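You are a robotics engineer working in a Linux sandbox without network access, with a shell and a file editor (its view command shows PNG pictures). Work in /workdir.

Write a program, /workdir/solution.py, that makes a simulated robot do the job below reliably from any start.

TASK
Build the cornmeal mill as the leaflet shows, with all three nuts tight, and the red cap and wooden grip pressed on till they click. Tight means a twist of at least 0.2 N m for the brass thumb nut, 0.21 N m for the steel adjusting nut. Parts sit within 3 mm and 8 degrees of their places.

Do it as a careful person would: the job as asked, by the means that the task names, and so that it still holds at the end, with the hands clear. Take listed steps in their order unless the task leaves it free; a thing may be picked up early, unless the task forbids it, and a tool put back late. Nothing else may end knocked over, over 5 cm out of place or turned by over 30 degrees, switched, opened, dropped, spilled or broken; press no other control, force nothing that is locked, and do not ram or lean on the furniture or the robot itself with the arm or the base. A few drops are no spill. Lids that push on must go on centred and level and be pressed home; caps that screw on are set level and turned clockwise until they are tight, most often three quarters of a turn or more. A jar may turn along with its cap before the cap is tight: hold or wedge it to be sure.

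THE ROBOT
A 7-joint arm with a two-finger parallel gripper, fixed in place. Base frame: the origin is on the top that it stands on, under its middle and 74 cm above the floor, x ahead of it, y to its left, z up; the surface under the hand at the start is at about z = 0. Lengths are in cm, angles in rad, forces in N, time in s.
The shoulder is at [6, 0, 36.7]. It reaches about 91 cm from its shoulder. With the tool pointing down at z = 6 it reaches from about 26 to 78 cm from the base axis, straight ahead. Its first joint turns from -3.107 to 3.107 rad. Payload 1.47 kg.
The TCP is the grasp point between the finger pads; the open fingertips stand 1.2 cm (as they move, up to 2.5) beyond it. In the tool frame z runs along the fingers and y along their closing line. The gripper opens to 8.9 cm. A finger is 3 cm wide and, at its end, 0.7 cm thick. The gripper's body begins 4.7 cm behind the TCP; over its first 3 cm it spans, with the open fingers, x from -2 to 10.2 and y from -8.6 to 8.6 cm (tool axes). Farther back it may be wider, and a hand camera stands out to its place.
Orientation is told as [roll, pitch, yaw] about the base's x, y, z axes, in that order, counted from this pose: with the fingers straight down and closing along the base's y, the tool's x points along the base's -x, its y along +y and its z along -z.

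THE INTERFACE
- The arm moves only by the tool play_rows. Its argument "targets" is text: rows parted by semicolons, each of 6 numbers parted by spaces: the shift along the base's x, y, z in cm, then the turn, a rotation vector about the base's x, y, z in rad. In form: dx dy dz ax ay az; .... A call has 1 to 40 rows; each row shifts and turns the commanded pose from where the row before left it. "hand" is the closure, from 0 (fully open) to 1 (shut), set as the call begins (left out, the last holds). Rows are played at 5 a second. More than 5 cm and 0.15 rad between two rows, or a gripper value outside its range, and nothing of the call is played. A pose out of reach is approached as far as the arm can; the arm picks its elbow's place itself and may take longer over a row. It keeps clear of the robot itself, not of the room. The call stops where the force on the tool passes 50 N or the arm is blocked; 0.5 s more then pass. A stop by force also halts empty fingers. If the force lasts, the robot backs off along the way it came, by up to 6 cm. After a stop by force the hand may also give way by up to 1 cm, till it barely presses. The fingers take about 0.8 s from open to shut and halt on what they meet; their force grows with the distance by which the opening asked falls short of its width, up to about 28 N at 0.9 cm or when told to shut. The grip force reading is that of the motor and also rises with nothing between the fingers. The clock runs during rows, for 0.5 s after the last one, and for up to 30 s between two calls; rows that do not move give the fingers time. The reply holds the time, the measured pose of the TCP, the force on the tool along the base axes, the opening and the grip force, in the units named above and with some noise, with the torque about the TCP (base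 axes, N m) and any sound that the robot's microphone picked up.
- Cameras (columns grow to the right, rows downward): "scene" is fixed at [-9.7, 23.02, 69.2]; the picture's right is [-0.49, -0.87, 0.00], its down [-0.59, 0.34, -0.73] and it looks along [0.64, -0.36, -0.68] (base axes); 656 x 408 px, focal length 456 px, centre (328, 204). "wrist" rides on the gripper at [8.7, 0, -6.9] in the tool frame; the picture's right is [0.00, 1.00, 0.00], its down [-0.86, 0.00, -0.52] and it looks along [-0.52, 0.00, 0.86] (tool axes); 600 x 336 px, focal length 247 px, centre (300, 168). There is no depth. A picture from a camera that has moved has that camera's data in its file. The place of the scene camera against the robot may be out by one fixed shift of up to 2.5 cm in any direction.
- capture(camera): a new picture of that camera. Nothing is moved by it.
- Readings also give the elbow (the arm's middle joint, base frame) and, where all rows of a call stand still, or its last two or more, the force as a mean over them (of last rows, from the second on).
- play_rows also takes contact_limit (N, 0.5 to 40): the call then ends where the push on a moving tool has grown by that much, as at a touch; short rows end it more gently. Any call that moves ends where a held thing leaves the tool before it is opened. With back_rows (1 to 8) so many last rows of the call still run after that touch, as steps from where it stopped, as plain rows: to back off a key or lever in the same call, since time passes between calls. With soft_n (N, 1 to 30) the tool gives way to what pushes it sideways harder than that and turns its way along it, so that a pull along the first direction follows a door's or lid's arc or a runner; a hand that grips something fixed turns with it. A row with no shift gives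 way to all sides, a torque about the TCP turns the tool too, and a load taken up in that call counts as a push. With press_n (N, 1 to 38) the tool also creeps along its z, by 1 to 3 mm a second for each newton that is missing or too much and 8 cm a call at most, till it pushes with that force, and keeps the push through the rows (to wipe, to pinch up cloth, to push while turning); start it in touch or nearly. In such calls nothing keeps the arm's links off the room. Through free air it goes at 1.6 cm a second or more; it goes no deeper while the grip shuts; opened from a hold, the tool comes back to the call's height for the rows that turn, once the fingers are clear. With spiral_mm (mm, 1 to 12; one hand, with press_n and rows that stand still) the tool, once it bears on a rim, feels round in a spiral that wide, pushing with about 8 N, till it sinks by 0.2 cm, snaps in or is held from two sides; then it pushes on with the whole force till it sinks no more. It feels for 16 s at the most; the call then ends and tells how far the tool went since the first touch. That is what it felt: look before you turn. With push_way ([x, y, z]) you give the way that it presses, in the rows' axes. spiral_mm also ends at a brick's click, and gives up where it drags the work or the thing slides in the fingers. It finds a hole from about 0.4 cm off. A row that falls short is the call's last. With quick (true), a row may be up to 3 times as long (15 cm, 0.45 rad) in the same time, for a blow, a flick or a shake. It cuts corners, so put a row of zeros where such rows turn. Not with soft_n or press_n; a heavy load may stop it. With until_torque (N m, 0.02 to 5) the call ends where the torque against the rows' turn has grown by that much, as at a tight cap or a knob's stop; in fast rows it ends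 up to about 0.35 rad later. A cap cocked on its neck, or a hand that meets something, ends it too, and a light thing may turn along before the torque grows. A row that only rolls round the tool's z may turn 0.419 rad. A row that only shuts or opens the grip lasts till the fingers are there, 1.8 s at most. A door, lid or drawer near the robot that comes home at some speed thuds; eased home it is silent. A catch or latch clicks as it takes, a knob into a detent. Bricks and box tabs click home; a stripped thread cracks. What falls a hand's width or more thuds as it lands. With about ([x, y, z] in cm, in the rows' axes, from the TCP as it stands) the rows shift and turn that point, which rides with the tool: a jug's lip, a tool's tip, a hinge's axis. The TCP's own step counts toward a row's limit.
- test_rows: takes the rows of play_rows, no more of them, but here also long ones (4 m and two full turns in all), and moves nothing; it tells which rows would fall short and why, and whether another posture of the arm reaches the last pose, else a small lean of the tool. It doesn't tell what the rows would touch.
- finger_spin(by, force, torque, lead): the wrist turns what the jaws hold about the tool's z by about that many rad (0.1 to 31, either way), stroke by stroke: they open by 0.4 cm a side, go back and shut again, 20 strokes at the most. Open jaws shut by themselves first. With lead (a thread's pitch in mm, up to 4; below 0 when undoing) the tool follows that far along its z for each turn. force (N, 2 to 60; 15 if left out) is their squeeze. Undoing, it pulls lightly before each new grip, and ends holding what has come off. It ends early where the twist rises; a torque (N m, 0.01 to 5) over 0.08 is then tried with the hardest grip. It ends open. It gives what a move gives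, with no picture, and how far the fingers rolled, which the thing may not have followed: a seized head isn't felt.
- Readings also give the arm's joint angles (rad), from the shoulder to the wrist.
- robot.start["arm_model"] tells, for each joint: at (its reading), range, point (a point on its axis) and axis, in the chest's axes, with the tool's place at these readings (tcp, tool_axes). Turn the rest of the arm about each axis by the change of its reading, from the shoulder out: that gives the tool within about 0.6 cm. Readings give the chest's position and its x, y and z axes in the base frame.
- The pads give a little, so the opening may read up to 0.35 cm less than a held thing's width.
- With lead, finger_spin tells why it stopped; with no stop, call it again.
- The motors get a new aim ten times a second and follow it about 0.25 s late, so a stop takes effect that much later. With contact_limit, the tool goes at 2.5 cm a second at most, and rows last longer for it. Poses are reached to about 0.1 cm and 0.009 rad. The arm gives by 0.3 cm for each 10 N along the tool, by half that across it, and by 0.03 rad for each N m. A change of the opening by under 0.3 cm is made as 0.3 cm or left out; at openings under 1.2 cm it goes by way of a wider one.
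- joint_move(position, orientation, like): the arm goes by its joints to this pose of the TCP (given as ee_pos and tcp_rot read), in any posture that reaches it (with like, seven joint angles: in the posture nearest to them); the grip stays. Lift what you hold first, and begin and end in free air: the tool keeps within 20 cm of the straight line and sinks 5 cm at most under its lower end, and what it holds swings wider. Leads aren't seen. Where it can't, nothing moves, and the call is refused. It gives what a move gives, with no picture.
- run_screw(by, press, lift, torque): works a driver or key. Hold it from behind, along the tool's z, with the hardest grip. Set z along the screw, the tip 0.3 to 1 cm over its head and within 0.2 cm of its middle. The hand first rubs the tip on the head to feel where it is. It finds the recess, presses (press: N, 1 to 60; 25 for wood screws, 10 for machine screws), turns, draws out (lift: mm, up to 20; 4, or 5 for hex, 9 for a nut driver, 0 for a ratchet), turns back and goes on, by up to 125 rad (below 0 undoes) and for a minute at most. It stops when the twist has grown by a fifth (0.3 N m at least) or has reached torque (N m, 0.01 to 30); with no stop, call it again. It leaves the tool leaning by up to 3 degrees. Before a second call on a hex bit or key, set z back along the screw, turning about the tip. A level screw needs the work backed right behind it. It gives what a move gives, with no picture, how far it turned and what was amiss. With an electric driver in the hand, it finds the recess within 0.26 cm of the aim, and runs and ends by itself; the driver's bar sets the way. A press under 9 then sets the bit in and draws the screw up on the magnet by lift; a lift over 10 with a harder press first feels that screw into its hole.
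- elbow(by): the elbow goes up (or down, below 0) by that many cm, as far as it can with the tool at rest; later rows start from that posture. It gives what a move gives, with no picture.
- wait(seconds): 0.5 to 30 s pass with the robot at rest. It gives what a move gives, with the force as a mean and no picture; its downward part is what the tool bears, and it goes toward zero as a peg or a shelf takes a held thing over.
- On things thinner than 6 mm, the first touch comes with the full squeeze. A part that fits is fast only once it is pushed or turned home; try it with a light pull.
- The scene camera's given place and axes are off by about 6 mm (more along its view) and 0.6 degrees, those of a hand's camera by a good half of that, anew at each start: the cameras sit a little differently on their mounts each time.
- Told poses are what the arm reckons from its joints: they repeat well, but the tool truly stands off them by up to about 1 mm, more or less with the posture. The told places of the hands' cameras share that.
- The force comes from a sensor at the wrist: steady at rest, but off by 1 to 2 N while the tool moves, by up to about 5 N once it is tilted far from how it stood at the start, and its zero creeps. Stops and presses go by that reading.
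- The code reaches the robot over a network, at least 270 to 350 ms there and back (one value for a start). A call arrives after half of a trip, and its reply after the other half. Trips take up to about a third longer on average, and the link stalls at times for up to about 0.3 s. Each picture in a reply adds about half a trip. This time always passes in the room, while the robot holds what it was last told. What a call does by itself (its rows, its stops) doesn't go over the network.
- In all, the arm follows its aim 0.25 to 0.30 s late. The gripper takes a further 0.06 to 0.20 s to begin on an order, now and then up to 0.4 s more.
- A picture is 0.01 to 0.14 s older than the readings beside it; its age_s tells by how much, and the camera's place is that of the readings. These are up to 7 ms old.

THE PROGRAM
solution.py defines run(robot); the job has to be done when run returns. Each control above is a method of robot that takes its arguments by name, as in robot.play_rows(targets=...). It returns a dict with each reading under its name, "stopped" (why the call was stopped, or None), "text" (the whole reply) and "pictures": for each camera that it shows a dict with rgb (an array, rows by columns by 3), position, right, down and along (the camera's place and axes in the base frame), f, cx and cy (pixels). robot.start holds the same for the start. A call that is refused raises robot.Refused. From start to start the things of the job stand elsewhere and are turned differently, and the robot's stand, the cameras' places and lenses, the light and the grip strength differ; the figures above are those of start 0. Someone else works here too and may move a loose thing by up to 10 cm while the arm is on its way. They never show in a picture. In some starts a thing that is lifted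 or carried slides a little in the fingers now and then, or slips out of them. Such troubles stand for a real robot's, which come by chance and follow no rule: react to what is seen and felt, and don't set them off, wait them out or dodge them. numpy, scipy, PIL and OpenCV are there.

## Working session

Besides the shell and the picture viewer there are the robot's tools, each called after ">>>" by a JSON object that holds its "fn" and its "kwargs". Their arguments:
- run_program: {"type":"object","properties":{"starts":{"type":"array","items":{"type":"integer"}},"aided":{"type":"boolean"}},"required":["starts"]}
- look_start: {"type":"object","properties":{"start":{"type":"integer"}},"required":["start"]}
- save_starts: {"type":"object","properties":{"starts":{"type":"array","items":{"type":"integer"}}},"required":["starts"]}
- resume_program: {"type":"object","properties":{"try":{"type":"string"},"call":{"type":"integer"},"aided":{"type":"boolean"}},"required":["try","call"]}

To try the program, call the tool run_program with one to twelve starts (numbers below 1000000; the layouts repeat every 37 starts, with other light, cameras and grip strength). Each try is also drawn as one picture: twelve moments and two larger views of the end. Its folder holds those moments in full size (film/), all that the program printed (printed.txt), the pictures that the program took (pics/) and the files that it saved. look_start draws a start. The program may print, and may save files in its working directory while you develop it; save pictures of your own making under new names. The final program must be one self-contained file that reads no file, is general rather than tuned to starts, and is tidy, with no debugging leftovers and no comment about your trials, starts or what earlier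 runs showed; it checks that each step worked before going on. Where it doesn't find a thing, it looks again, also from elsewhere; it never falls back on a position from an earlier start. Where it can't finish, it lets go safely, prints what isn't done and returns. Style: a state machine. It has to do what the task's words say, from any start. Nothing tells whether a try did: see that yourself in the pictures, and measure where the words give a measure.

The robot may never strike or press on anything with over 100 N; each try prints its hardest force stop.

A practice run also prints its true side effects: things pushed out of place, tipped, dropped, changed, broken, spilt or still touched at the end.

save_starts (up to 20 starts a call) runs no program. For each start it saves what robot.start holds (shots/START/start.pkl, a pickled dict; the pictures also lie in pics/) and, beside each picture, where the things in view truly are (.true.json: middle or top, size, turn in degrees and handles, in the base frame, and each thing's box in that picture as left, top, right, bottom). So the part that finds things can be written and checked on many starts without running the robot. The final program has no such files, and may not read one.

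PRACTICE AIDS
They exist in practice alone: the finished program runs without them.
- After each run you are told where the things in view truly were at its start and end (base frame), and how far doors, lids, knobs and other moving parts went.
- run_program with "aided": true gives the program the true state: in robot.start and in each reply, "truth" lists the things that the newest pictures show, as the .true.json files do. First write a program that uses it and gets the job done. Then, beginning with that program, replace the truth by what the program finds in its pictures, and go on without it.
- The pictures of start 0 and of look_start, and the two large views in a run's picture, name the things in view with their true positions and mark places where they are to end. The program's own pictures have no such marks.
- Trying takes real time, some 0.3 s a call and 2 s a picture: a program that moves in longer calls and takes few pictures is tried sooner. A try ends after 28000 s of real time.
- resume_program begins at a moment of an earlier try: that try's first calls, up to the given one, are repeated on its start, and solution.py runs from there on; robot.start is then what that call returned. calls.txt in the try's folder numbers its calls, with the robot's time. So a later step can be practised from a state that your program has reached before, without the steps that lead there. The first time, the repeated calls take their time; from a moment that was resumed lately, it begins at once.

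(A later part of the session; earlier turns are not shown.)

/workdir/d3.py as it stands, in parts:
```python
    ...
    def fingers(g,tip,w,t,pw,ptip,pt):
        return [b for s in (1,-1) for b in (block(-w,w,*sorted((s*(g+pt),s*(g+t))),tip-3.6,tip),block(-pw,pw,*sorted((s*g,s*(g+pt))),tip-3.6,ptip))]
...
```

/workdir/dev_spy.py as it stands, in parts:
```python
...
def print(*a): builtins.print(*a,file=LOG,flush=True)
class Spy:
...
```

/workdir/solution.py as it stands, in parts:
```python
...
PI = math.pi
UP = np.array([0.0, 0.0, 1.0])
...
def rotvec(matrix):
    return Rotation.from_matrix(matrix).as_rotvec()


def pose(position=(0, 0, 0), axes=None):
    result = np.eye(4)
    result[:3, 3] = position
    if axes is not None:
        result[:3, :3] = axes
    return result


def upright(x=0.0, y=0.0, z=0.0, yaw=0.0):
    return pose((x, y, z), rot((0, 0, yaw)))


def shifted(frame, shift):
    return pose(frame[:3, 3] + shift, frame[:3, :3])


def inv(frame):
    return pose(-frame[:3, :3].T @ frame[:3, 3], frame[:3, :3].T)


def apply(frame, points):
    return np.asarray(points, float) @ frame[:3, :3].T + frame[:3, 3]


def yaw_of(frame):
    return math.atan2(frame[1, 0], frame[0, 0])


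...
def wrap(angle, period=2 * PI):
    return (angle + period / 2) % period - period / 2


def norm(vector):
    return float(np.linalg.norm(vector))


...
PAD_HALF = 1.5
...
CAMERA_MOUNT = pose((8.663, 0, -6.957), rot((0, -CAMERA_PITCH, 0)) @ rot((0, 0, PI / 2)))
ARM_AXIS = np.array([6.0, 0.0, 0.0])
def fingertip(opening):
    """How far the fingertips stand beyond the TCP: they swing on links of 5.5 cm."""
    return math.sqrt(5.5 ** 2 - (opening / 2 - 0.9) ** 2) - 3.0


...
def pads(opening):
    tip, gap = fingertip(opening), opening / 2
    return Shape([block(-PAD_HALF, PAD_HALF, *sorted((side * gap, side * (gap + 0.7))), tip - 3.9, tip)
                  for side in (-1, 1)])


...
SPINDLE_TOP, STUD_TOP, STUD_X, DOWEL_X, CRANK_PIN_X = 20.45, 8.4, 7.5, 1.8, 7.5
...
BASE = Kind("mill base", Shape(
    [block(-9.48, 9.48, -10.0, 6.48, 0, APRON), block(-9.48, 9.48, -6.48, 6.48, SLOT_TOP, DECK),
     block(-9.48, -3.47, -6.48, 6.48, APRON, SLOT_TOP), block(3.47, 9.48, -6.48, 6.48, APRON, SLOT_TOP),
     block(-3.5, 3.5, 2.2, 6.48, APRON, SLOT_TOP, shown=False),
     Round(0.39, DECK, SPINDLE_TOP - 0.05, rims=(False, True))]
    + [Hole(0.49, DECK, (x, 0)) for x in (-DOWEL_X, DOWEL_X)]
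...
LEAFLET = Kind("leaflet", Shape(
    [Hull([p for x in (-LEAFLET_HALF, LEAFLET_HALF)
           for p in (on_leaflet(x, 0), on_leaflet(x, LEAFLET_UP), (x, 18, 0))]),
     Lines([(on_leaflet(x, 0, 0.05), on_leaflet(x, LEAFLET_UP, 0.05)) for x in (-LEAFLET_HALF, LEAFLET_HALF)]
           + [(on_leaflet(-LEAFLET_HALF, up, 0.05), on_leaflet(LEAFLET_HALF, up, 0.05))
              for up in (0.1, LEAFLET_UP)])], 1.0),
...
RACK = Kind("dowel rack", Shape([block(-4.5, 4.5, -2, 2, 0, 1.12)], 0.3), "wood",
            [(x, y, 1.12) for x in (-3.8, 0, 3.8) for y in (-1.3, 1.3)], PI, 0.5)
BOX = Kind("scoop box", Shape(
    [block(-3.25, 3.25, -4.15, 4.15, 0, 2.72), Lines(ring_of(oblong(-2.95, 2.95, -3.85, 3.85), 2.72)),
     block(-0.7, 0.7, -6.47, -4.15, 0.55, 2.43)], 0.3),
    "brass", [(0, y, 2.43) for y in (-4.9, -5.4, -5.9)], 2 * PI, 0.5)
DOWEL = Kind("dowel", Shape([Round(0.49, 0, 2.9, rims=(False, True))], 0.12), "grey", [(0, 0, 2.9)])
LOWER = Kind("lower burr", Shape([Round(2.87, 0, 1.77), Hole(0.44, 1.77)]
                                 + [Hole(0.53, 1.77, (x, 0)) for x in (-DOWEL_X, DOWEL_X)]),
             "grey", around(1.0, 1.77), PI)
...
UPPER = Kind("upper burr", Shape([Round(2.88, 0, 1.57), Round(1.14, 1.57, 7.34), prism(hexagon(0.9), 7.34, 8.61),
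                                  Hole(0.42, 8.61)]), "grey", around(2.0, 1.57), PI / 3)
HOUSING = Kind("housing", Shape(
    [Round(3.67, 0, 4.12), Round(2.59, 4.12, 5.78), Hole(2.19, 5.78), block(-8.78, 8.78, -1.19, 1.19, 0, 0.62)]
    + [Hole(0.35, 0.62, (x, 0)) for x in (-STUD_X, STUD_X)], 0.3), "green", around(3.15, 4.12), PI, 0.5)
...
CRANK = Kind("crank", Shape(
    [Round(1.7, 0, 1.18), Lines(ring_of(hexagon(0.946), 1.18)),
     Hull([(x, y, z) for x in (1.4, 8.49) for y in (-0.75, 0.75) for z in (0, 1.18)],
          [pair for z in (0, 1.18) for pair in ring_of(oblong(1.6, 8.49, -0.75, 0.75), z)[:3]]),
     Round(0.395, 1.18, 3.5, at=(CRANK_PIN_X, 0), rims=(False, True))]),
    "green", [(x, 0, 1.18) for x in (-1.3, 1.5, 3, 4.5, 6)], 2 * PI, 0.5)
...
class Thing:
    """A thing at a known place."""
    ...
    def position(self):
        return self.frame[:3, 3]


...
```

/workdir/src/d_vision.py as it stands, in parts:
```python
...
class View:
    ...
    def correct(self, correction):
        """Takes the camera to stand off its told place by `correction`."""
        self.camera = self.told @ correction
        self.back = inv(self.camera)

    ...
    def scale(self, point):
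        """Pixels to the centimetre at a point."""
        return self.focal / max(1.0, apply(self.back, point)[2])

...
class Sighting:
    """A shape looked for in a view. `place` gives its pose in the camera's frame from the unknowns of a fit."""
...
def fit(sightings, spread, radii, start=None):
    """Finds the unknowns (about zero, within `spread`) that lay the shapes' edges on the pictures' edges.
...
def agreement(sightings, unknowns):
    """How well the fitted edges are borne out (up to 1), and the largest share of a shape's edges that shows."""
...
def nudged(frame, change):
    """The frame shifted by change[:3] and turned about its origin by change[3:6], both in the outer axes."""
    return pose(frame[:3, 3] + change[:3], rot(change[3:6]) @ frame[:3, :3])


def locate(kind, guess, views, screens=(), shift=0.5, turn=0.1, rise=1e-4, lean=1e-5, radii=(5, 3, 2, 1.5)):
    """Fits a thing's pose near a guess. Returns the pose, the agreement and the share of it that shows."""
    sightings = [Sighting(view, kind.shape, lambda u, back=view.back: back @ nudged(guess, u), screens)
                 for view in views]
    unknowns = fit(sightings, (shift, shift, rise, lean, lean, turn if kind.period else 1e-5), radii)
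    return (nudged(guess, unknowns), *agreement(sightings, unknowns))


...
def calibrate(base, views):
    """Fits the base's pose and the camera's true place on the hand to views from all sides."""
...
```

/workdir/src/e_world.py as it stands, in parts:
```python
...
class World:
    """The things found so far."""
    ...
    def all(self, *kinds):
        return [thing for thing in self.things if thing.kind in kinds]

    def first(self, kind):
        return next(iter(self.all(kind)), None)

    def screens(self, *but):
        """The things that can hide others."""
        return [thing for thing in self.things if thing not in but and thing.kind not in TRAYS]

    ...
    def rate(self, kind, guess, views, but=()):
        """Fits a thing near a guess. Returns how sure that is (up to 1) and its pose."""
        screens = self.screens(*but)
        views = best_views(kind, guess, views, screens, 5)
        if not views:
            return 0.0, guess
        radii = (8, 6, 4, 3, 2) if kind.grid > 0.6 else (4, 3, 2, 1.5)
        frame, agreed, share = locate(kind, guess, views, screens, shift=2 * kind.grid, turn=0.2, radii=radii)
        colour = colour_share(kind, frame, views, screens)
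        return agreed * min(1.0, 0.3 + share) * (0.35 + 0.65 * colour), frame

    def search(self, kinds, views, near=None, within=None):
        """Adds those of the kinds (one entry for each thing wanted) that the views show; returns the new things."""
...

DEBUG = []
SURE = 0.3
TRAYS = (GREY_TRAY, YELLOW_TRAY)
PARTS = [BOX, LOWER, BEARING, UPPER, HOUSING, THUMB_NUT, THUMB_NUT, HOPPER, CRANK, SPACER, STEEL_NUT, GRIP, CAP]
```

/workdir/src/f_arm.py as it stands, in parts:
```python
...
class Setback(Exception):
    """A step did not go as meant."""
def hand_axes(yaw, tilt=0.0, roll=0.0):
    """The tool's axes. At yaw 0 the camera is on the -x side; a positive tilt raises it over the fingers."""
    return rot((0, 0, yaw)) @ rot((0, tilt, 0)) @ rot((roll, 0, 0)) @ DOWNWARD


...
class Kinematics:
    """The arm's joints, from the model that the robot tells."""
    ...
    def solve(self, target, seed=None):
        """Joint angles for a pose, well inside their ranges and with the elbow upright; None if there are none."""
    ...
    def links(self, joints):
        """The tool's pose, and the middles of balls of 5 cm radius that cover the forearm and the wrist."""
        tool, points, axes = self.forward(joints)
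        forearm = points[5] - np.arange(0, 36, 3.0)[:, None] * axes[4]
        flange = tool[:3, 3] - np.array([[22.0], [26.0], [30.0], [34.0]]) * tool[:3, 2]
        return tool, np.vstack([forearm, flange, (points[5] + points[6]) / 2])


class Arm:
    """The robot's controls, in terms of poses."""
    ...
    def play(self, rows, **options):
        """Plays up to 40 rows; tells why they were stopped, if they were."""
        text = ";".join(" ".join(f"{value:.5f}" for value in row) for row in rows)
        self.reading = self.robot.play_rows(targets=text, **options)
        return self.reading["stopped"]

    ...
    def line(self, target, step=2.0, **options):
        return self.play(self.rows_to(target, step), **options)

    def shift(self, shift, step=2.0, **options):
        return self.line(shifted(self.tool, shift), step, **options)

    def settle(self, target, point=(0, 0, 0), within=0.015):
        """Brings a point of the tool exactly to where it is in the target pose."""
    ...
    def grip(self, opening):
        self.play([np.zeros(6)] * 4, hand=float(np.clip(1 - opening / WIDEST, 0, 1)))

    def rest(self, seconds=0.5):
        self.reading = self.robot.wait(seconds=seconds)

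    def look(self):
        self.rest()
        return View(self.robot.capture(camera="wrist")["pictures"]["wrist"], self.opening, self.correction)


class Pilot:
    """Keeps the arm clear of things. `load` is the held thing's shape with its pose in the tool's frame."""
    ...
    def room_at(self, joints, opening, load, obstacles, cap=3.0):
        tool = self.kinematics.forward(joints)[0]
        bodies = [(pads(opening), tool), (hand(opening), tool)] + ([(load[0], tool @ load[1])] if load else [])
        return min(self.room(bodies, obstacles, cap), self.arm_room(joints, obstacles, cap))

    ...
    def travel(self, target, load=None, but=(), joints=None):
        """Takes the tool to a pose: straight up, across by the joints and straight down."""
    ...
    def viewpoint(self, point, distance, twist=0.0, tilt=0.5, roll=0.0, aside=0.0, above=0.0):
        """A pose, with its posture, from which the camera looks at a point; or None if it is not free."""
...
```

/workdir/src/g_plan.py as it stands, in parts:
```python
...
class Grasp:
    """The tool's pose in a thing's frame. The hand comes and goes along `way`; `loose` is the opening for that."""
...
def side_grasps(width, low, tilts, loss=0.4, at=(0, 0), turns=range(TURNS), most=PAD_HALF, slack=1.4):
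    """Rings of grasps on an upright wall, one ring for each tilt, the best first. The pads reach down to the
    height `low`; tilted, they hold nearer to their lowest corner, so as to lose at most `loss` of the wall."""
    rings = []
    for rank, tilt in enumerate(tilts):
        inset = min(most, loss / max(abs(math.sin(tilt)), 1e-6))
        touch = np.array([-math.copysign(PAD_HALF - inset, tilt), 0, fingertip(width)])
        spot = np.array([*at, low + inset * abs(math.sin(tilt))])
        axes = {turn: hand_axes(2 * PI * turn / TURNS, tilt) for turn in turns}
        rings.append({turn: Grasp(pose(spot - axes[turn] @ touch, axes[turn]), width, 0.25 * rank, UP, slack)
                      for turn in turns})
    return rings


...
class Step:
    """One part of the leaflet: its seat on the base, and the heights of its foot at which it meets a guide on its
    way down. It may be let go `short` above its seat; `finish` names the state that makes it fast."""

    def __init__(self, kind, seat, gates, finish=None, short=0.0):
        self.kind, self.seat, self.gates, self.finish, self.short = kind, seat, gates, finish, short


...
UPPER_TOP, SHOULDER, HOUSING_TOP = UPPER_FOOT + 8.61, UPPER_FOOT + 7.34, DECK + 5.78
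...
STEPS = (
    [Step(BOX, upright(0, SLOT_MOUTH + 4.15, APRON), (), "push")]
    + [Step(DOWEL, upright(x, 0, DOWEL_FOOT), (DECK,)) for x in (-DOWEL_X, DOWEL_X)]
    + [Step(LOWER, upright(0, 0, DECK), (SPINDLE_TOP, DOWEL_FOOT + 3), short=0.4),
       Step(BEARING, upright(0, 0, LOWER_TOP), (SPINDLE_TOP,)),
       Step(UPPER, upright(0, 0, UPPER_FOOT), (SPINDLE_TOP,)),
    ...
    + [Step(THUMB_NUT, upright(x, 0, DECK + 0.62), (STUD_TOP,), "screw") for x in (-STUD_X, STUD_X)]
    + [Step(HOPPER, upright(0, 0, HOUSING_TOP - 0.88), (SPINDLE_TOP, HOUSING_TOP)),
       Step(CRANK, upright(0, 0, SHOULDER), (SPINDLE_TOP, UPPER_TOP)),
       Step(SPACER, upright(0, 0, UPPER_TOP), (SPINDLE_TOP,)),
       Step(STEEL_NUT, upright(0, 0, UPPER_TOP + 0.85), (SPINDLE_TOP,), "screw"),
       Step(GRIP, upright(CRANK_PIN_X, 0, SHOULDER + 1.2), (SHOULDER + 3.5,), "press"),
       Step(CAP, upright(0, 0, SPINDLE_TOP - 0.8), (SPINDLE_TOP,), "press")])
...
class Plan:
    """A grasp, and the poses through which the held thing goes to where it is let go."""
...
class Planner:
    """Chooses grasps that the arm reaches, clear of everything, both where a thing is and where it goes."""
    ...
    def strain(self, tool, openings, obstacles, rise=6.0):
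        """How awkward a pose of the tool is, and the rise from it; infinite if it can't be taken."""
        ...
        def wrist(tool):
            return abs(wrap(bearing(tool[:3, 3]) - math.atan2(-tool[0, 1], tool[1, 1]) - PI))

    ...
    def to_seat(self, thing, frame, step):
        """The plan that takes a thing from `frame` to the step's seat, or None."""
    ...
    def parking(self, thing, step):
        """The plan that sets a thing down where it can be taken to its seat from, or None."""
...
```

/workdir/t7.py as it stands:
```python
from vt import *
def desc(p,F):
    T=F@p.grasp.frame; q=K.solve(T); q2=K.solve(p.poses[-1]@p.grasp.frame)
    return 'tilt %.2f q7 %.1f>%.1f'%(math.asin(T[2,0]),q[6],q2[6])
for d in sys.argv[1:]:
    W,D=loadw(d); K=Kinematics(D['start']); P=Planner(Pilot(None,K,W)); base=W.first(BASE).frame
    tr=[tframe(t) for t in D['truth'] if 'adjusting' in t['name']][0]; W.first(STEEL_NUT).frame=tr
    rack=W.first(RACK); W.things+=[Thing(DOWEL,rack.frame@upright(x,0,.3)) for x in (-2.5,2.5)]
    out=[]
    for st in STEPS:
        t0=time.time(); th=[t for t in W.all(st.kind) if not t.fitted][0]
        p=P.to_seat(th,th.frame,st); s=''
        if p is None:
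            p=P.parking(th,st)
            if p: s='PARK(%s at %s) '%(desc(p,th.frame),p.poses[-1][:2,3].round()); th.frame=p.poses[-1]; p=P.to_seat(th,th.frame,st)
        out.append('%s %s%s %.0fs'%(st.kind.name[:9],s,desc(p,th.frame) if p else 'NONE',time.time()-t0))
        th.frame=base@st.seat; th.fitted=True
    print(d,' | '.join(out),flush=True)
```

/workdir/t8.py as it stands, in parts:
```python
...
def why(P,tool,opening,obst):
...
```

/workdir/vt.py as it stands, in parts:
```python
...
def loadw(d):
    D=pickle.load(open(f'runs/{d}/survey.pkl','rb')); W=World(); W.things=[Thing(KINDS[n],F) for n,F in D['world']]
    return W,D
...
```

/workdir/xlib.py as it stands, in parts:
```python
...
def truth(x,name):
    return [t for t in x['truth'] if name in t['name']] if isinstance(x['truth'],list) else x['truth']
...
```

```bash
cd /workdir && python3 - <<'E'
s=open('src/g_plan.py').read()
s=s.replace("touch = np.array([-math.copysign(PAD_HALF - inset, tilt), 0, fingertip(width)])","touch = np.array([(inset - PAD_HALF) * math.copysign(1, tilt), 0, fingertip(width)])")
s=s.replace('''    way down. It may be let go `short` above its seat; `finish` names the state that makes it fast."""

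    def __init__(self, kind, seat, gates, finish=None, short=0.0):
        self.kind, self.seat, self.gates, self.finish, self.short = kind, seat, gates, finish, short
''','''    way down. It may be let go `short` above its seat, and `finish` names the state that makes it fast. Where it
    sits on a part that has play, `rider` is that part with the seat on it."""

    def __init__(self, kind, seat, gates, finish="check", short=0.0, rider=None):
        self.kind, self.seat, self.gates = kind, seat, gates
        self.finish, self.short, self.rider = finish, short, rider
''')
s=s.replace("(SPINDLE_TOP, HOUSING_TOP)),","(SPINDLE_TOP, HOUSING_TOP), rider=(HOUSING, upright())),")
s=s.replace("(SPINDLE_TOP, UPPER_TOP)),","(SPINDLE_TOP, UPPER_TOP), rider=(UPPER, upright())),")
s=s.replace('''(SHOULDER + 3.5,), "press"),''','''(SHOULDER + 3.5,), "press",
            rider=(CRANK, upright(CRANK_PIN_X))),''')
open('src/g_plan.py','w').write(s)
s=open('src/f_arm.py').read()
s=s.replace("np.array([[22.0], [26.0], [30.0], [34.0]])","np.array([[21.0], [24.0], [27.0]])")
s=s.replace("flange = tool","wrist = tool").replace("[forearm, flange, (points[5] + points[6]) / 2]","[forearm, wrist, (points[5] + wrist[1]) / 2]")
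open('src/f_arm.py','w').write(s)
s=open('src/e_world.py').read()
s=s.replace("radii = (8, 6, 4, 3, 2) if kind.grid > 0.6 else (4, 3, 2, 1.5)","widest = min(9.0, max(4.0, 2 * kind.grid * views[0].scale(guess[:3, 3])))\n        radii = np.geomspace(widest, 1.5, 4 + (widest > 5)).round(1)")
open('src/e_world.py','w').write(s)
E
cat > src/h_scout.py <<'E'
# ---------------------------------------------------------------- looking round

OVERVIEWS = ((34, 1.0, 0.1), (40, 0.65, 0.6), (40, -0.1, 0.6), (34, 0.0, 0.1))
SIDE_VIEWS = ((36, 1.7, 0.5), (36, -0.9, 0.5))
# twist, tilt and roll of the hand, the camera's distance, the base's offset in the picture, and the opening
ROUND_VIEWS = ((-2.4, 0, 0, 31, 0, 8.9), (-1.5, -0.4, 0, 30, 7, 8.9), (-0.7, 0.3, 0, 33, -9, 5.3),
               (0, 0, 0.35, 31, 0, 5.3), (0.9, 0.5, 0, 30, 0, 2.7), (2.3, -0.3, 0, 31, -6, 8.9))


class Scout:
    """Takes the camera to where it sees things, and keeps the world up to date."""

    def __init__(self, pilot):
        self.pilot, self.arm, self.world = pilot, pilot.arm, pilot.world

    def view_from(self, radius, heading, tilt):
        place = ARM_AXIS + (radius * math.cos(heading), radius * math.sin(heading), 35)
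        self.pilot.travel(pose(place, hand_axes(heading + PI, tilt)))
        return self.arm.look()

    def view_of(self, point, distance, twist=0.0, tilts=(0.5, 0.7, 0.3, 0.9, 0.0), roll=0.0, aside=0.0, above=0.0):
        """A list with a view of the point, or an empty one if there is no room for that."""
        for extra in (0, 4, 8):
            for tilt in tilts:
                spot = self.pilot.viewpoint(point, distance + extra, twist, tilt, roll, aside, above)
                if spot:
                    self.pilot.travel(spot[0], joints=spot[1])
                    return [self.arm.look()]
        return []

    def survey(self):
        """Finds the base, calibrates the camera on it, and finds everything else."""
        arm, world = self.arm, self.world
        world.things = []
        arm.shift(max(0.0, 35 - arm.tool[2, 3]) * UP, 4.0, hand=1.0)
        views = [self.view_from(*spot) for spot in OVERVIEWS]
        if not world.search([BASE], views):
            views += [self.view_from(*spot) for spot in SIDE_VIEWS]
            if not world.search([BASE], views):
                raise Setback("the mill base is not in sight")
        base = world.first(BASE)
        world.search([LEAFLET], views, base.position, 40)
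        around_base = []
        for twist, tilt, roll, distance, aside, opening in ROUND_VIEWS:
            arm.grip(opening)
            around_base += self.view_of(base.position + 8 * UP, distance, twist, (tilt,), roll, aside)
        frame, arm.correction, agreed = calibrate(base.frame, around_base)
        if len(around_base) < 4 or agreed < 0.55:
            raise Setback("the pictures of the mill base do not agree")
        base.frame, world.things = upright(*frame[:2, 3], 0, yaw_of(frame)), [base]
        for view in views + around_base:
            view.correct(arm.correction)
        world.search([LEAFLET], views + around_base, base.position, 40)
        world.search(list(TRAYS), views + around_base)
        arm.grip(0)
        for thing in world.all(*TRAYS):
            views += self.view_of(thing.position, 38, 0.0, above=7) + self.view_of(thing.position, 30, 0.6, above=4)
        world.search(PARTS + [RACK], views)
        self.find_dowels(views, 2)

    def find_dowels(self, views, count):
        for rack in self.world.all(RACK):
            rated = [self.world.rate(DOWEL, rack.frame @ upright(x, 0, 0.3), views) for x in (-2.5, 2.5)]
            rated = [(sureness, frame) for sureness, frame in rated if sureness > SURE
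                     and all(norm(frame[:3, 3] - other.position) > 1 for other in self.world.all(DOWEL))]
            self.world.things += [Thing(DOWEL, frame) for _, frame in sorted(rated, key=lambda r: -r[0])[:count]]

    def seek(self, kind, near=None):
        """Looks for a thing that is missing: first round the place where it was, then everywhere."""
        world, views = self.world, []
        self.arm.grip(0)
        spots = [(near, 30, twist) for twist in (0.0, 1.2, -1.2) if near is not None]
        spots += [(thing.position, 34, twist) for twist in (-0.7, 1.3) for thing in world.all(*TRAYS, BASE)]
        for point, distance, twist in spots:
            views += self.view_of(point, distance, twist, above=5)
            if kind is DOWEL:
                self.find_dowels(views[-3:], 1)
            elif views:
                world.search([kind], views[-3:])
            if any(not thing.fitted for thing in world.all(kind)):
                return True
        return kind is not DOWEL and bool(world.search([kind], [self.view_from(*spot) for spot in OVERVIEWS]))

    def confirm(self, thing, view):
        """Brings a thing's pose up to date from a view. A thing that has gone from there is looked for round
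        about in that view, and forgotten if it is not found. Tells whether it was where it was thought to be."""
        world = self.world
        sureness, frame = world.rate(thing.kind, thing.frame, [view], (thing,))
        print('confirm', thing.kind.name, round(sureness, 2), frame[:3, 3] - thing.position, wrap(yaw_of(frame) - yaw_of(thing.frame)))  #D
        if sureness > 0.38 and norm(frame[:3, 3] - thing.position) < 0.7:
            thing.frame = frame
            return True
        world.things.remove(thing)
        if thing.kind is not DOWEL:
            world.search([thing.kind], [view], thing.position, 14)
        return False


E
cat > src/i_job.py <<'E'
# ---------------------------------------------------------------- the job

class Job:
    """A state machine: each state is a method that does its part and names the next state."""

    def __init__(self, robot):
        self.arm, self.world = Arm(robot), World()
        self.pilot = Pilot(self.arm, Kinematics(robot.start), self.world)
        self.planner, self.scout = Planner(self.pilot), Scout(self.pilot)
        self.done, self.setbacks, self.last_seen = 0, 0, None
        self.thing = self.plan = self.held = self.view = self.seat = None

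    def run(self, state="survey"):
        while state != "stop":
            try:
                print('==', state, self.step.kind.name if self.done < len(STEPS) else '')  #D
                hook(self, state)  #D
                state = getattr(self, state)()
            except Setback as setback:
                print(f"{state}: {setback}")
                raise  #D

    @property
    def step(self):
        return STEPS[self.done]

    @property
    def base(self):
        return self.world.first(BASE)

    @property
    def load(self):
        return self.thing.kind.shape, self.held

    def carried(self):
        """The held thing's pose."""
        return self.arm.tool @ self.held

    def expect_held(self):
        if abs(self.arm.opening - self.plan.grasp.width + 0.1) > min(0.45, 0.3 + self.plan.grasp.width / 10):
            raise Setback(f"the {self.thing.kind.name} is not in the fingers")

    def survey(self):
        self.scout.survey()
        return "choose"

    def choose(self):
        """Plans how to take the next part to its seat, or else to a handier place."""
        if self.done == len(STEPS):
            return "stop"
        loose = [thing for thing in self.world.all(self.step.kind) if not thing.fitted]
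        if not loose:
            return "seek"
        for planning in (lambda thing: self.planner.to_seat(thing, thing.frame, self.step),
                         lambda thing: self.planner.parking(thing, self.step)):
            for self.thing in loose:
                self.plan = planning(self.thing)
                if self.plan:
                    return "approach"
        raise Setback(f"the {self.step.kind.name} can't be reached")

    def seek(self):
        if not self.scout.seek(self.step.kind, self.last_seen):
            raise Setback(f"the {self.step.kind.name} is not in sight")
        return "choose"

    def approach(self):
        """Hovers over the part and sees that it is still there."""
        thing, grasp = self.thing, self.plan.grasp
        self.last_seen = thing.position
        self.arm.grip(grasp.loose)
        self.pilot.travel(thing.frame @ shifted(grasp.frame, 6 * grasp.way))
        self.view = self.arm.look()
        return "grasp" if self.scout.confirm(thing, self.view) else "choose"

    def grasp(self):
        arm, thing, grasp = self.arm, self.thing, self.plan.grasp
        above = thing.frame @ shifted(grasp.frame, min(2.5, thing.kind.height + 0.6) * grasp.way)
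        if arm.line(above, 1.0, contact_limit=6) or arm.line(thing.frame @ grasp.frame, 0.3, contact_limit=5):
            raise Setback(f"the fingers met something on their way to the {thing.kind.name}")
        arm.settle(thing.frame @ grasp.frame, within=0.04)
        arm.grip(0)
        self.expect_held()
        view = arm.look()
        self.held = measure_hold(thing, self.view, view, self.world.screens(thing))
        print('held', (inv(grasp.frame) - self.held)[:3, 3], rotvec(self.held[:3, :3] @ grasp.frame[:3, :3]))  #D
        arm.shift((3.0 if thing.kind is DOWEL else 2.5) * UP, 0.5)
        self.expect_held()
        return "park" if self.plan.parking else "slide" if thing.kind is BOX else "aim"

    def carry(self, frame):
        self.pilot.travel(frame @ inv(self.held), self.load, (self.thing,))
        self.expect_held()

    def park(self):
        """Sets the part down at a handier place."""
        spot = self.plan.poses[-1]
        self.carry(shifted(spot, 2.5 * UP))
        self.lower(spot, spot[2, 3] - 0.3, ())
        self.let_go()
        return "choose"

    def let_go(self):
        arm, thing, grasp = self.arm, self.thing, self.plan.grasp
        frame = self.carried()
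        thing.frame = upright(*frame[:3, 3], yaw_of(frame))
        arm.grip(grasp.loose)
        self.held = None
        arm.shift(frame[:3, :3] @ grasp.way * 2.5, 0.7)

    def sight(self, frame):
        """Carries the part to beside `frame`, where it leaves the seat in view, and looks.
        Returns the base's pose as it appears from there."""
        thing, tool = self.thing, frame @ inv(self.held)
        back = np.cross(tool[:3, 1], UP)
        back *= np.sign(back @ (tool[:3, 3] - apply(tool, CAMERA_MOUNT[:3, 3]))) / norm(back)
        obstacles = self.pilot.obstacles((thing,))
        for aside in (min(thing.kind.shape.high[1], 3.5) + 1.5, 2.0, 0.0):
            spot = shifted(frame, aside * back + 1.5 * UP)
            joints = self.pilot.kinematics.solve(spot @ inv(self.held))
            if joints is not None and self.pilot.room_at(joints, round(self.arm.opening, 1), self.load, obstacles) > 0.8:
                break
        self.carry(spot)
        self.view = view = self.arm.look()
        self.held = track_hold(thing.kind, self.held, view)
        thing.frame = view.tool @ self.held
        seen, agreed, _ = locate(BASE, self.base.frame, [view], self.world.screens(self.base), 0.3, 0.02, 0.1, 0.003)
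        print('base', round(agreed, 2), seen[:3, 3] - self.base.position, rotvec(seen[:3, :3] @ self.base.frame[:3, :3].T))  #D
        if agreed < 0.35:
            raise Setback("the mill base is not where it was")
        return seen

    def aim(self):
        """Finds the seat exactly, and brings the part over it."""
        step, arm = self.step, self.arm
        over, last = self.plan.poses
        seen = self.sight(over)
        gate = step.gates[0] if step.kind is LOWER else step.gates[-1]
        point, yaw = apply(seen, (*step.seat[:2, 3], gate)), yaw_of(last) + yaw_of(seen) - yaw_of(self.base.frame)
        if step.rider:
            rider = self.world.first(step.rider[0])
            guess = seen @ inv(self.base.frame) @ rider.frame
            frame, agreed, _ = locate(rider.kind, guess, [self.view], self.world.screens(rider), 0.15, 0.15)
            print('rider', round(agreed, 2), frame[:3, 3] - guess[:3, 3], wrap(yaw_of(frame) - yaw_of(guess)))  #D
            point = apply(frame @ step.rider[1], (0, 0, gate - rider.position[2]))
            if step.kind is CRANK:
                yaw += wrap(yaw_of(frame) - yaw, UPPER.period)
        self.seat = upright(*point[:2], point[2] - gate + step.seat[2, 3], yaw)
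        arm.line(shifted(self.seat, (over[2, 3] - step.seat[2, 3] + 1.0) * UP) @ inv(self.held), 1.0)
        return "insert"

    def lower(self, seat, bottom, gates):
        """Lowers the held part along the upright line through `seat`, to the height `bottom` or to a touch. It is
        lined up afresh just over each gate and goes slowly there. Tells whether it touched."""
        arm = self.arm

        def tool_at(height):
            return shifted(seat, (height - seat[2, 3]) * UP) @ inv(self.held)

        for gate in [gate for gate in gates if bottom < gate < self.carried()[2, 3] + 0.05] + [bottom + 0.3]:
            if self.carried()[2, 3] > gate + 0.45 and arm.line(tool_at(gate + 0.3), 0.45, contact_limit=5):
                return True
            if gate in gates:
                arm.settle(tool_at(min(gate + 0.25, self.carried()[2, 3])), self.held[:3, 3])
            if arm.shift((max(bottom, gate - 0.5) - self.carried()[2, 3]) * UP, 0.08, contact_limit=3.5):
                return True
        return False

    def insert(self):
        step, seat = self.step, self.seat
        gates = [gate + seat[2, 3] - step.seat[2, 3] for gate in step.gates]
        goal = seat[2, 3] + step.short
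        for _ in range(4):
            touched = self.lower(seat, goal - (0.0 if step.short else 0.3), gates)
            self.expect_held()
            height = self.carried()[2, 3]
            print('lowered', touched, round(height - seat[2, 3], 2), self.carried()[:2, 3] - seat[:2, 3], self.arm.force)  #D
            if height < goal + 0.3 or step.finish in ("screw", "press"):
                return "release"
            self.arm.play([np.zeros(6)] * 2, press_n=6, spiral_mm=3, push_way=[0, 0, -1])
            now = self.carried()
            print('spiral', now[:3, 3] - seat[:3, 3])  #D
            if now[2, 3] < height - 0.15:
                seat = upright(*now[:2, 3], seat[2, 3], yaw_of(now))
            if now[2, 3] < goal + 0.3:
                return "release"
        raise Setback(f"the {step.kind.name} does not go on")

    def slide(self):
        """Puts the scoop box into the slot as far as the hand can take it."""
        arm = self.arm
        seen = self.sight(shifted(self.plan.poses[0], 1.0 * UP))
        change = upright(*seen[:3, 3], yaw_of(seen)) @ inv(self.base.frame)
        first, *others = [change @ frame @ inv(self.held) for frame in self.plan.poses]
        stopped = arm.line(shifted(first, 2 * UP), 1.0, contact_limit=5) or arm.line(first, 0.4, contact_limit=5)
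        arm.settle(first, apply(self.held, (0, 4.15, 0)), 0.04)
        for tool in others:
            stopped = stopped or arm.line(tool, 0.3, contact_limit=5)
        if stopped and norm(arm.tool[:3, 3] - others[-1][:3, 3]) > 0.5:
            raise Setback("the scoop box does not go into the slot")
        return "release"

    def release(self):
        self.let_go()
        return self.step.finish

    def push(self):
        """Pushes the scoop box home with shut fingers."""
        arm, base = self.arm, self.base.frame
        start, end = (inv(base) @ self.thing.frame)[1, 3] - 6.47 - 0.7, self.step.seat[1, 3] - 6.47
        others, options = self.pilot.obstacles((self.thing,)), []
        for turn in range(4):
            axes = hand_axes(turn * PI / 2)
            half = PAD_HALF if turn % 2 else 0.7
            tools = [base @ pose((0, y - half, 2.0 + fingertip(0)), axes) for y in (start, end + 0.5)]
            options.append((sum(self.planner.strain(tool, (0.0,), others, 3.0) for tool in tools), turn, tools))
        cost, _, (first, last) = min(options)
        if cost == math.inf:
            raise Setback("there is no room to push the scoop box")
        arm.grip(0)
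        self.pilot.travel(shifted(first, 2.5 * UP))
        arm.line(first, 0.5, contact_limit=5)
        way = base[:3, 1]
        arm.line(shifted(last, -1.3 * way), 0.4, contact_limit=4) or arm.line(last, 0.08, contact_limit=2.5)
        print('pushed', apply(inv(last), arm.tool[:3, 3]))  #D
        arm.shift(-0.8 * way, 0.4)
        arm.shift(3 * UP)
        return "check"

    def screw(self):
        raise Setback("todo")

    def press(self):
        raise Setback("todo")

    def check(self):
        """Sees that the part sits where it belongs."""
        step, thing, arm = self.step, self.thing, self.arm
        guess = self.base.frame @ step.seat
        thing.frame = upright(*guess[:3, 3], yaw_of(thing.frame))
        clear = max(SPINDLE_TOP + 3.0 + 2.5 - arm.tool[2, 3], 0)
        arm.shift(min(clear, 6) * UP)
        view = arm.look()
        frame, agreed, share = locate(thing.kind, thing.frame, [view], self.world.screens(thing), 0.3, 0.1, 0.3)
        print('check', round(agreed, 2), round(share, 2), (inv(guess) @ frame)[:3, 3], wrap(yaw_of(frame) - yaw_of(guess), thing.kind.period or 1))  #D
        thing.fitted = True
        self.done += 1
        return "choose"


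def run(robot):
    Job(robot).run()
E
cat >> src/d_vision.py <<'E'
def measure_hold(thing, before, after, screens):
    """A thing's pose in the tool's frame, from a view before the fingers closed on it and one after."""
    def gripped(u):
        return nudged(nudged(thing.frame, u), np.r_[u[6] * after.tool[:3, 1], 0, 0, u[7]])

    sightings = [Sighting(before, thing.kind.shape, lambda u: before.back @ nudged(thing.frame, u), screens),
                 Sighting(after, thing.kind.shape, lambda u: after.back @ gripped(u), screens)]
    turn = 0.05 if thing.kind.period else 1e-5
    unknowns = fit(sightings, (0.2, 0.2, 0.05, 1e-5, 1e-5, turn, 0.2, turn), (6, 4, 2.5, 1.5, 1.5))
    print('measure', unknowns[[0, 1, 2, 5, 6, 7]], agreement(sightings[1:], unknowns))  #D
    return inv(after.tool) @ gripped(unknowns)


def track_hold(kind, held, view):
    """The held thing's pose in the tool's frame, allowing for a slip between the pads."""
    pivot, mount = pose((0, 0, fingertip(view.opening) - 0.7)), view.back @ view.tool

    def slipped(u):
        return nudged(pivot, u) @ inv(pivot) @ held

    sightings = [Sighting(view, kind.shape, lambda u: mount @ slipped(u))]
    unknowns = fit(sightings, (0.3, 0.02, 0.3, 0.01, 0.1, 0.01), (8, 5, 3, 2, 1.5))
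    print('track', unknowns, agreement(sightings, unknowns), agreement(sightings, 0 * unknowns))  #D
    return held


E
cat > dev_tail.py <<'E'


def hook(job,state):
    if state=='choose' or state in DEV.get('save',()):
        th=job.world.things
        pickle.dump(dict(state=state,things=[(t.kind.name,t.frame,t.fitted) for t in th],cor=job.arm.correction,kin=job.pilot.kinematics.__dict__,done=job.done,
            thing=th.index(job.thing) if job.thing in th else None,held=job.held,seat=job.seat,plan=job.plan and (job.plan.grasp.__dict__,job.plan.poses,job.plan.parking)),open(f'st_{job.arm.robot.n}.pkl','wb'))
        print('saved',job.arm.robot.n,'cpu',round(time.process_time()))
    if state=='choose' and job.done>=DEV.get('until',99): raise Done()
class Done(Exception): pass
def run(robot):
    robot=Spy(robot); state='survey'
    if DEV.get('resume'):
        S=pickle.load(open(DEV['resume'],'rb')); robot.n=int(DEV['resume'].split('st_')[-1][:-4])
        global Kinematics
        K=Kinematics.__new__(Kinematics); K.__dict__=S['kin']; Kinematics=lambda s:K
        job=Job(robot); job.arm.rest()
        kinds={k.name:k for k in globals().values() if isinstance(k,Kind)}
        for n,F,f in S['things']:
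            job.world.things.append(Thing(kinds[n],F)); job.world.things[-1].fitted=f
        job.arm.correction=S['cor']; job.done=S['done']; state=S['state']; job.held=S['held']; job.seat=S['seat']
        if S['thing'] is not None: job.thing=job.world.things[S['thing']]
        if S['plan']:
            g=Grasp.__new__(Grasp); g.__dict__=S['plan'][0]; job.plan=Plan(g,*S['plan'][1:])
    else: job=Job(robot)
    try:
        if 'experiment' in globals(): experiment(job)
        else: job.run(state)
    except Done: pass
    except Exception: print(traceback.format_exc())
    print('cpu',round(time.process_time()))
    pickle.dump(dict(pics=robot.pics,truth=list(robot.truth.values()),now=robot.now,world=[(t.kind.name,t.frame) for t in job.world.things],cor=job.arm.correction,start={k:v for k,v in robot.start.items() if k!='pictures'}),open('survey.pkl','wb'))
E
rm src/z_x.py
cat > build.sh <<'E'
#!/bin/bash
# usage: build.sh final | build.sh "dict(until=3,resume='...')" [experiment.py]
cd /workdir
if [ "$1" = final ]; then cat src/[a-i]_*.py | grep -v '#D$' > solution.py
else (echo "import os; os.environ['OPENBLAS_NUM_THREADS']=os.environ['OMP_NUM_THREADS']='1'"; cat src/[a-i]_*.py dev_spy.py dev_tail.py $2; echo "DEV=${1:-dict()}") > solution.py; fi
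python3 -m py_compile solution.py
E
chmod +x build.sh; sed -i 's/^            DEBUG.append(\(.*\))$/            DEBUG.append(\1)  #D/; s/^DEBUG = \[\]$/DEBUG = []  #D/' src/e_world.py
export OMP_NUM_THREADS=1 OPENBLAS_NUM_THREADS=1; (timeout 550 python3 t7.py 010_start{0,2,13} > /tmp/o1 2>&1 &  timeout 550 python3 t7.py 010_start{15,16,18} > /tmp/o2 2>&1; wait); cat /tmp/o1 /tmp/o2 | cut -c1-250; ./build.sh "dict(until=7)"
```

```text
010_start0 scoop box tilt 0.00 q7 2.2>2.2 0s | dowel tilt -0.45 q7 -0.0>-1.3 1s | dowel tilt -0.45 q7 0.1>0.5 1s | lower bur tilt 0.60 q7 -2.5>0.7 2s | bearing tilt 0.60 q7 -0.5>-0.1 2s | upper bur tilt 0.50 q7 0.2>0.1 2s | housing tilt 0.60 q7 -0.5>
010_start2 scoop box tilt 0.00 q7 2.2>0.3 0s | dowel tilt -0.45 q7 0.0>1.1 1s | dowel tilt -0.45 q7 -0.1>-0.7 1s | lower bur tilt 0.60 q7 1.9>-2.3 2s | bearing tilt 0.60 q7 0.0>-0.1 2s | upper bur tilt 0.50 q7 -0.0>-0.0 1s | housing tilt 0.60 q7 0.9>
010_start13 scoop box tilt 0.00 q7 2.2>0.8 0s | dowel tilt -0.45 q7 -0.0>0.9 2s | dowel tilt -0.45 q7 0.1>-0.4 1s | lower bur tilt 0.60 q7 -2.2>-0.2 2s | bearing tilt 0.60 q7 -0.3>-0.0 3s | upper bur tilt 0.50 q7 -0.1>0.6 2s | housing tilt 0.60 q7 1.
010_start15 scoop box tilt 0.00 q7 2.2>-2.0 0s | dowel tilt -0.45 q7 -0.0>-0.4 1s | dowel tilt -0.45 q7 0.0>1.3 1s | lower bur tilt 0.60 q7 -2.0>-0.1 2s | bearing tilt 0.60 q7 -0.5>0.4 2s | upper bur tilt 0.50 q7 0.2>-0.9 1s | housing tilt 0.60 q7 1.
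010_start16 scoop box tilt 0.00 q7 2.2>0.8 0s | dowel tilt -0.45 q7 0.0>1.2 1s | dowel tilt -0.45 q7 -0.1>-0.4 1s | lower bur tilt 0.60 q7 -2.0>-0.1 2s | bearing tilt 0.60 q7 0.0>0.2 2s | upper bur tilt 0.50 q7 -0.1>-1.6 2s | housing tilt 0.60 q7 1.2
010_start18 scoop box tilt 0.00 q7 2.3>-0.5 0s | dowel tilt -0.45 q7 -0.0>0.6 1s | dowel tilt -0.45 q7 0.0>-1.2 1s | lower bur tilt 0.60 q7 -2.0>2.3 2s | bearing tilt 0.60 q7 0.2>-0.1 2s | upper bur tilt 0.50 q7 0.1>-0.1 2s | housing tilt 0.60 q7 -0.
```

```bash
cd /workdir && cat > t9.py <<'E'
from t8 import *
W,D=loadw('010_start18'); K=Kinematics(D['start']); P=Planner(Pilot(None,K,W)); base=W.first(BASE).frame
for tilt in (.15,.25,.35,.45,-.35,-.45):
  for most in (1.7,2.2,2.5):
    r=side_grasps(.98,1.65,(tilt,),9,most=most)[0]; k0=0 if tilt>0 else 12
    print(tilt,most,[[why(P,base@STEPS[2].seat@r[(k0+k)%24].frame,o,P.pilot.obstacles())[:11] for o in (1.0,1.9)] for k in (0,1,2,3)])
E
python3 t9.py
```

```text
0.15 1.7 [['h:mill 0.16', 'h:mill 0.16'], ['p:mill 0.07', 'h:mill 0.18'], ['p:mill -0.1', 'p:mill -0.1'], ['p:mill -0.3', 'p:mill -0.3']]
0.15 2.2 [['h:mill -0.0', 'h:mill -0.0'], ['h:mill -0.0', 'h:mill -0.0'], ['h:mill 0.13', 'h:mill 0.13'], ['p:mill 0.10', 'p:mill 0.09']]
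0.15 2.5 [['h:mill -0.1', 'h:mill -0.1'], ['h:mill -0.1', 'h:mill -0.1'], ['h:mill 0.06', 'h:mill 0.06'], ['p:mill 0.38', 'p:mill 0.37']]
0.25 1.7 [['h:mill -0.0', 'h:mill -0.0'], ['h:mill 0.01', 'h:mill 0.01'], ['p:mill -0.0', 'p:mill -0.0'], ['p:mill -0.3', 'p:mill -0.3']]
0.25 2.2 [['h:mill -0.1', 'h:mill -0.1'], ['h:mill -0.1', 'h:mill -0.1'], ['h:mill 0.03', 'h:mill 0.03'], ['p:mill 0.12', 'p:mill 0.11']]
0.25 2.5 [['h:mill -0.2', 'h:mill -0.2'], ['h:mill -0.2', 'h:mill -0.2'], ['h:mill 0.01', 'h:mill 0.01'], ['p:mill 0.37', 'p:mill 0.37']]
0.35 1.7 [['h:mill -0.0', 'h:mill -0.0'], ['h:mill -0.0', 'h:mill -0.0'], ['p:mill -0.0', 'p:mill -0.0'], ['p:mill -0.3', 'p:mill -0.3']]
0.35 2.2 [['h:mill -0.1', 'h:mill -0.1'], ['h:mill -0.1', 'h:mill -0.1'], ['h:mill 0.01', 'h:mill 0.01'], ['p:mill 0.14', 'p:mill 0.13']]
0.35 2.5 [['h:mill -0.2', 'h:mill -0.2'], ['h:mill -0.1', 'h:mill -0.1'], ['h:mill 0.01', 'h:mill 0.01'], ['h:mill 0.39', 'h:mill 0.39']]
0.45 1.7 [['h:mill 0.07', 'h:mill 0.07'], ['h:mill 0.08', 'h:mill 0.08'], ['p:mill 0.01', 'p:mill 0.00'], ['p:mill -0.2', 'p:mill -0.2']]
0.45 2.2 [['h:mill -0.3', 'h:mill -0.3'], ['h:mill -0.2', 'h:mill -0.2'], ['h:mill -0.1', 'h:mill -0.1'], ['p:mill 0.17', 'p:mill 0.16']]
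0.45 2.5 [['h:mill -0.5', 'h:mill -0.5'], ['h:mill -0.4', 'h:mill -0.4'], ['h:mill -0.3', 'h:mill -0.3'], ['h:mill -0.0', 'h:mill -0.0']]
-0.35 1.7 [['h:mill 0.01', 'h:mill 0.01'], ['h:mill 0.01', 'h:mill 0.01'], ['h:mill -0.1', 'h:mill -0.1'], ['h:mill -0.3', 'p:mill -0.3']]
-0.35 2.2 [['h:mill 0.39', 'h:mill 0.39'], ['h:mill 0.34', 'h:mill 0.34'], ['h:mill 0.24', 'h:mill 0.24'], ['h:mill -0.0', 'h:mill -0.0']]
-0.35 2.5 [['h:mill 0.65', 'h:mill 0.65'], ['h:mill 0.61', 'h:mill 0.61'], ['h:mill 0.48', 'h:mill 0.48'], ['h:mill 0.23', 'h:mill 0.23']]
-0.45 1.7 [['p:mill 0.34', 'p:mill 0.61'], ['p:mill 0.18', 'p:mill 0.26'], ['p:mill 0.01', 'p:mill 0.00'], ['p:mill -0.2', 'p:mill -0.2']]
-0.45 2.2 [['p:mill 0.55', 'p:mill 0.72'], ['p:mill 0.51', 'p:mill 0.58'], ['p:mill 0.38', 'p:mill 0.38'], ['p:mill 0.17', 'p:mill 0.16']]
-0.45 2.5 [['p:mill 0.79', 'p:mill 0.95'], ['p:mill 0.75', 'p:mill 0.75'], ['p:mill 0.62', 'p:mill 0.62'], ['p:mill 0.34', 'p:mill 0.33']]
```

>>> {"fn": "run_program", "kwargs": {"starts": [2], "aided": true}}

```text
start 2: the program ran to its end; ended at 119 s after 60 calls; force stops 0; side effects: mill box is still touched; picture: runs/011_start2/film.png
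truly, at the start (base frame, cm): cornmeal mill base middle [48.4, 28.0, 10.3], turned 101.0 degrees; meal scoop box middle [30.8, 21.6, 1.8], turned 0.0 degrees; steel dowel middle [16.0, 40.5, 2.2], turned 0.0 degrees; steel dowel middle [21.0, 40.5, 2.2], turned 0.0 degrees; lower grinding burr middle [16.5, 32.5, 1.3], turned 0.0 degrees; bronze bearing middle [24.0, 32.5, 0.9], turned 0.0 degrees; upper grinding burr middle [31.2, 38.0, 4.7], turned 0.0 degrees; green burr housing middle [74.5, 39.0, 3.3], turned 0.0 degrees; cream hopper middle [82.2, 28.5, 2.5], turned 0.0 degrees; green crank middle [73.2, 2.2, 1.8], turned 152.0 degrees; black spacer middle [16.0, 18.0, 0.9], turned 0.0 degrees; brass thumb nut middle [16.0, 25.0, 1.3], turned 0.0 degrees; brass thumb nut middle [23.0, 25.0, 1.3], turned 0.0 degrees; steel adjusting nut middle [23.0, 18.0, 1.1], turned 0.0 degrees; red spindle cap middle [68.0, 21.5, 1.3], turned 0.0 degrees; wooden crank grip middle [69.0, 29.0, 2.8], turned 0.0 degrees
truly, at the end (base frame, cm): cornmeal mill base middle [48.4, 28.0, 10.3], turned 101.0 degrees; meal scoop box middle [30.8, 21.6, 4.3], turned 0.0 degrees; steel dowel middle [21.0, 40.5, 2.2], turned 0.0 degrees; lower grinding burr middle [16.5, 32.5, 1.3], turned 0.0 degrees; upper grinding burr middle [31.2, 38.0, 4.7], turned 0.0 degrees; green burr housing middle [74.5, 39.0, 3.3], turned 0.0 degrees; cream hopper middle [82.2, 28.5, 2.5], turned 0.0 degrees; green crank middle [73.2, 2.2, 1.8], turned 152.0 degrees; black spacer middle [16.0, 18.0, 0.9], turned 0.0 degrees; brass thumb nut middle [16.0, 25.0, 1.3], turned 0.0 degrees; brass thumb nut middle [23.0, 25.0, 1.3], turned 0.0 degrees; steel adjusting nut middle [23.0, 18.0, 1.1], turned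 0.0 degrees; red spindle cap middle [68.0, 21.5, 1.3], turned 0.0 degrees; wooden crank grip middle [69.0, 29.0, 2.8], turned 0.0 degrees; speckled enamel tray middle [24.0, 29.0, 0.8], turned 0.0 degrees; mill leaflet middle [50.0, 54.7, 13.3], turned 0.0 degrees
```

```bash
cd /workdir && cat > lg.sh <<'E'
#!/bin/bash
# lg.sh run [from-pattern] : log without the call lines;  lg.sh run a b : calls a..b
f=/workdir/runs/$1/log.txt
if [ -z "$2" ]; then grep -v '^  #' $f | cut -c1-${W:-200}; else awk -v a=$2 -v b=$3 '/^  #/{n=substr($1,2)+0} n>=a&&n<=b' $f | sed 's/play_rows //; s/targets: //; s/\b0\.0\b/0/g; s/, / /g' | cut -c1-${W:-260}; fi
E
chmod +x lg.sh; ./lg.sh 011_start2 49 70
```

```text
  #49 t84.3 wait {seconds: 0.5} -> [24.38 26.19 20.88] [-0.003 0.3 -1.538] F [0.1 0.2 0.1] M [-0.02 0.02 0.01] o 0 22.5   mean force: [0.17 0.24 0.1]
  #50 capture
== choose scoop box
saved 50 cpu 25
== approach scoop box
  #51 t102.3 {(4 [0 0 0 0 0 0]) hand: 0.6853932584269663} -> [24.38 26.19 20.88] [-0.003 0.3 -1.529] F [0.2 0.2 -0.2] M [-0.02 0.03 0.01] o 2.81 0   mean force: [0.24 0.21 -0.11] joints allow a turn about the tool's z of: [4.538 -3.142]
  #52 t106.9 joint_move {like: [0.59 0.05 0 2.85 0 0.24 2.16]} -> [30.88 16.71 9.7] [-0.002 0 1.576] F [0 0.1 0] M [-0.01 -0.01 0] o 2.81 0 [0.55 0.045 0.04 2.854 -0.012 0.241 2.166]  
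  #53 t108.2 wait {seconds: 0.5} -> [30.87 16.72 9.7] [-0.002 0 1.578] F [0 0.1 -0.1] M [-0.02 0 0] o 2.81 0   mean force: [0 0.06 -0.03]
  #54 capture
confirm scoop box 0.53 [-0.091  0.053  0.   ] -0.0026807779081838845
== grasp scoop box
  #55 t111.0 {(4 [-0.111 0.033 -3.554 0 0.002 -0.007]) contact_limit: 6} -> [30.72 16.73 6.05] [-0.002 0 1.567] F [0.2 0 0.2] M [0.01 0.03 0] o 2.81 0   joints allow a turn about the tool's z of: [1.745 -6.109]
  #56 t113.6 {(9 [0.039 0.023 -2.404 0 0.002 0.004]) contact_limit: 5} -> [30.75 16.78 3.6] [-0.002 0 1.567] F [0.1 0.3 -0.1] M [-0.03 0.01 0] o 2.81 0.1   joints allow a turn about the tool's z of: [1.745 -6.283]
  #57 t115.7 {(4 [0 0 0 0 0 0]) hand: 1.0} -> [30.74 16.78 3.62] [-0.002 0 1.569] F [0.2 0.2 0.6] M [-0.03 -0.02 0] o 1.58 27.9   mean force: [0.04 0.12 0.15] joints allow a turn about the tool's z of: [1.745 -6.283]
  #58 t117.0 wait {seconds: 0.5} -> [30.73 16.78 3.62] [-0.002 0 1.567] F [0 0.1 0.5] M [-0.02 -0.02 0] o 1.58 28.5   mean force: [0.1 0.17 0.23]
  #59 capture
measure [-0.01  -0.     0.006  0.002  0.066  0.017] (0.4954436076133944 0.19413919413919414)
held [-0.036 -0.045  0.009] [-0.002 -0.001 -0.023]
  #60 t119.3 {(5 [0 0 2.5 0 0 0])} -> [30.73 16.77 6.14] [-0.002 0.002 1.569] F [0.1 0.2 -0.8] M [-0.05 0.01 -0.01] o 1.58 27.5   joints allow a turn about the tool's z of: [1.745 -6.109]
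== slide scoop box
slide: there is no clear way
Traceback (most recent call last):
  File "solution.py" line 1637 in run
    else: job.run(state)
          ~~~~~~~^^^^^^^
  File "solution.py" line 1349 in run
    state = getattr(self state)()
  File "solution.py" line 1523 in slide
    seen = self.sight(shifted(self.plan.poses[0] 1.0 * UP))
  File "solution.py" line 1454 in sight
    self.carry(spot)
    ~~~~~~~~~~^^^^^^
  File "solution.py" line 1423 in carry
    self.pilot.travel(frame @ inv(self.held) self.load (self.thing,))
    ~~~~~~~~~~~~~~~~~^^^^^^^^^^^^^^^^^^^^^^^^^^^^^^^^^^^^^^^^^^^^^^^^^^
  File "solution.py" line 989 in travel
    raise Setback("there is no clear way")
<run_path>.Setback: there is no clear way

cpu 26
```

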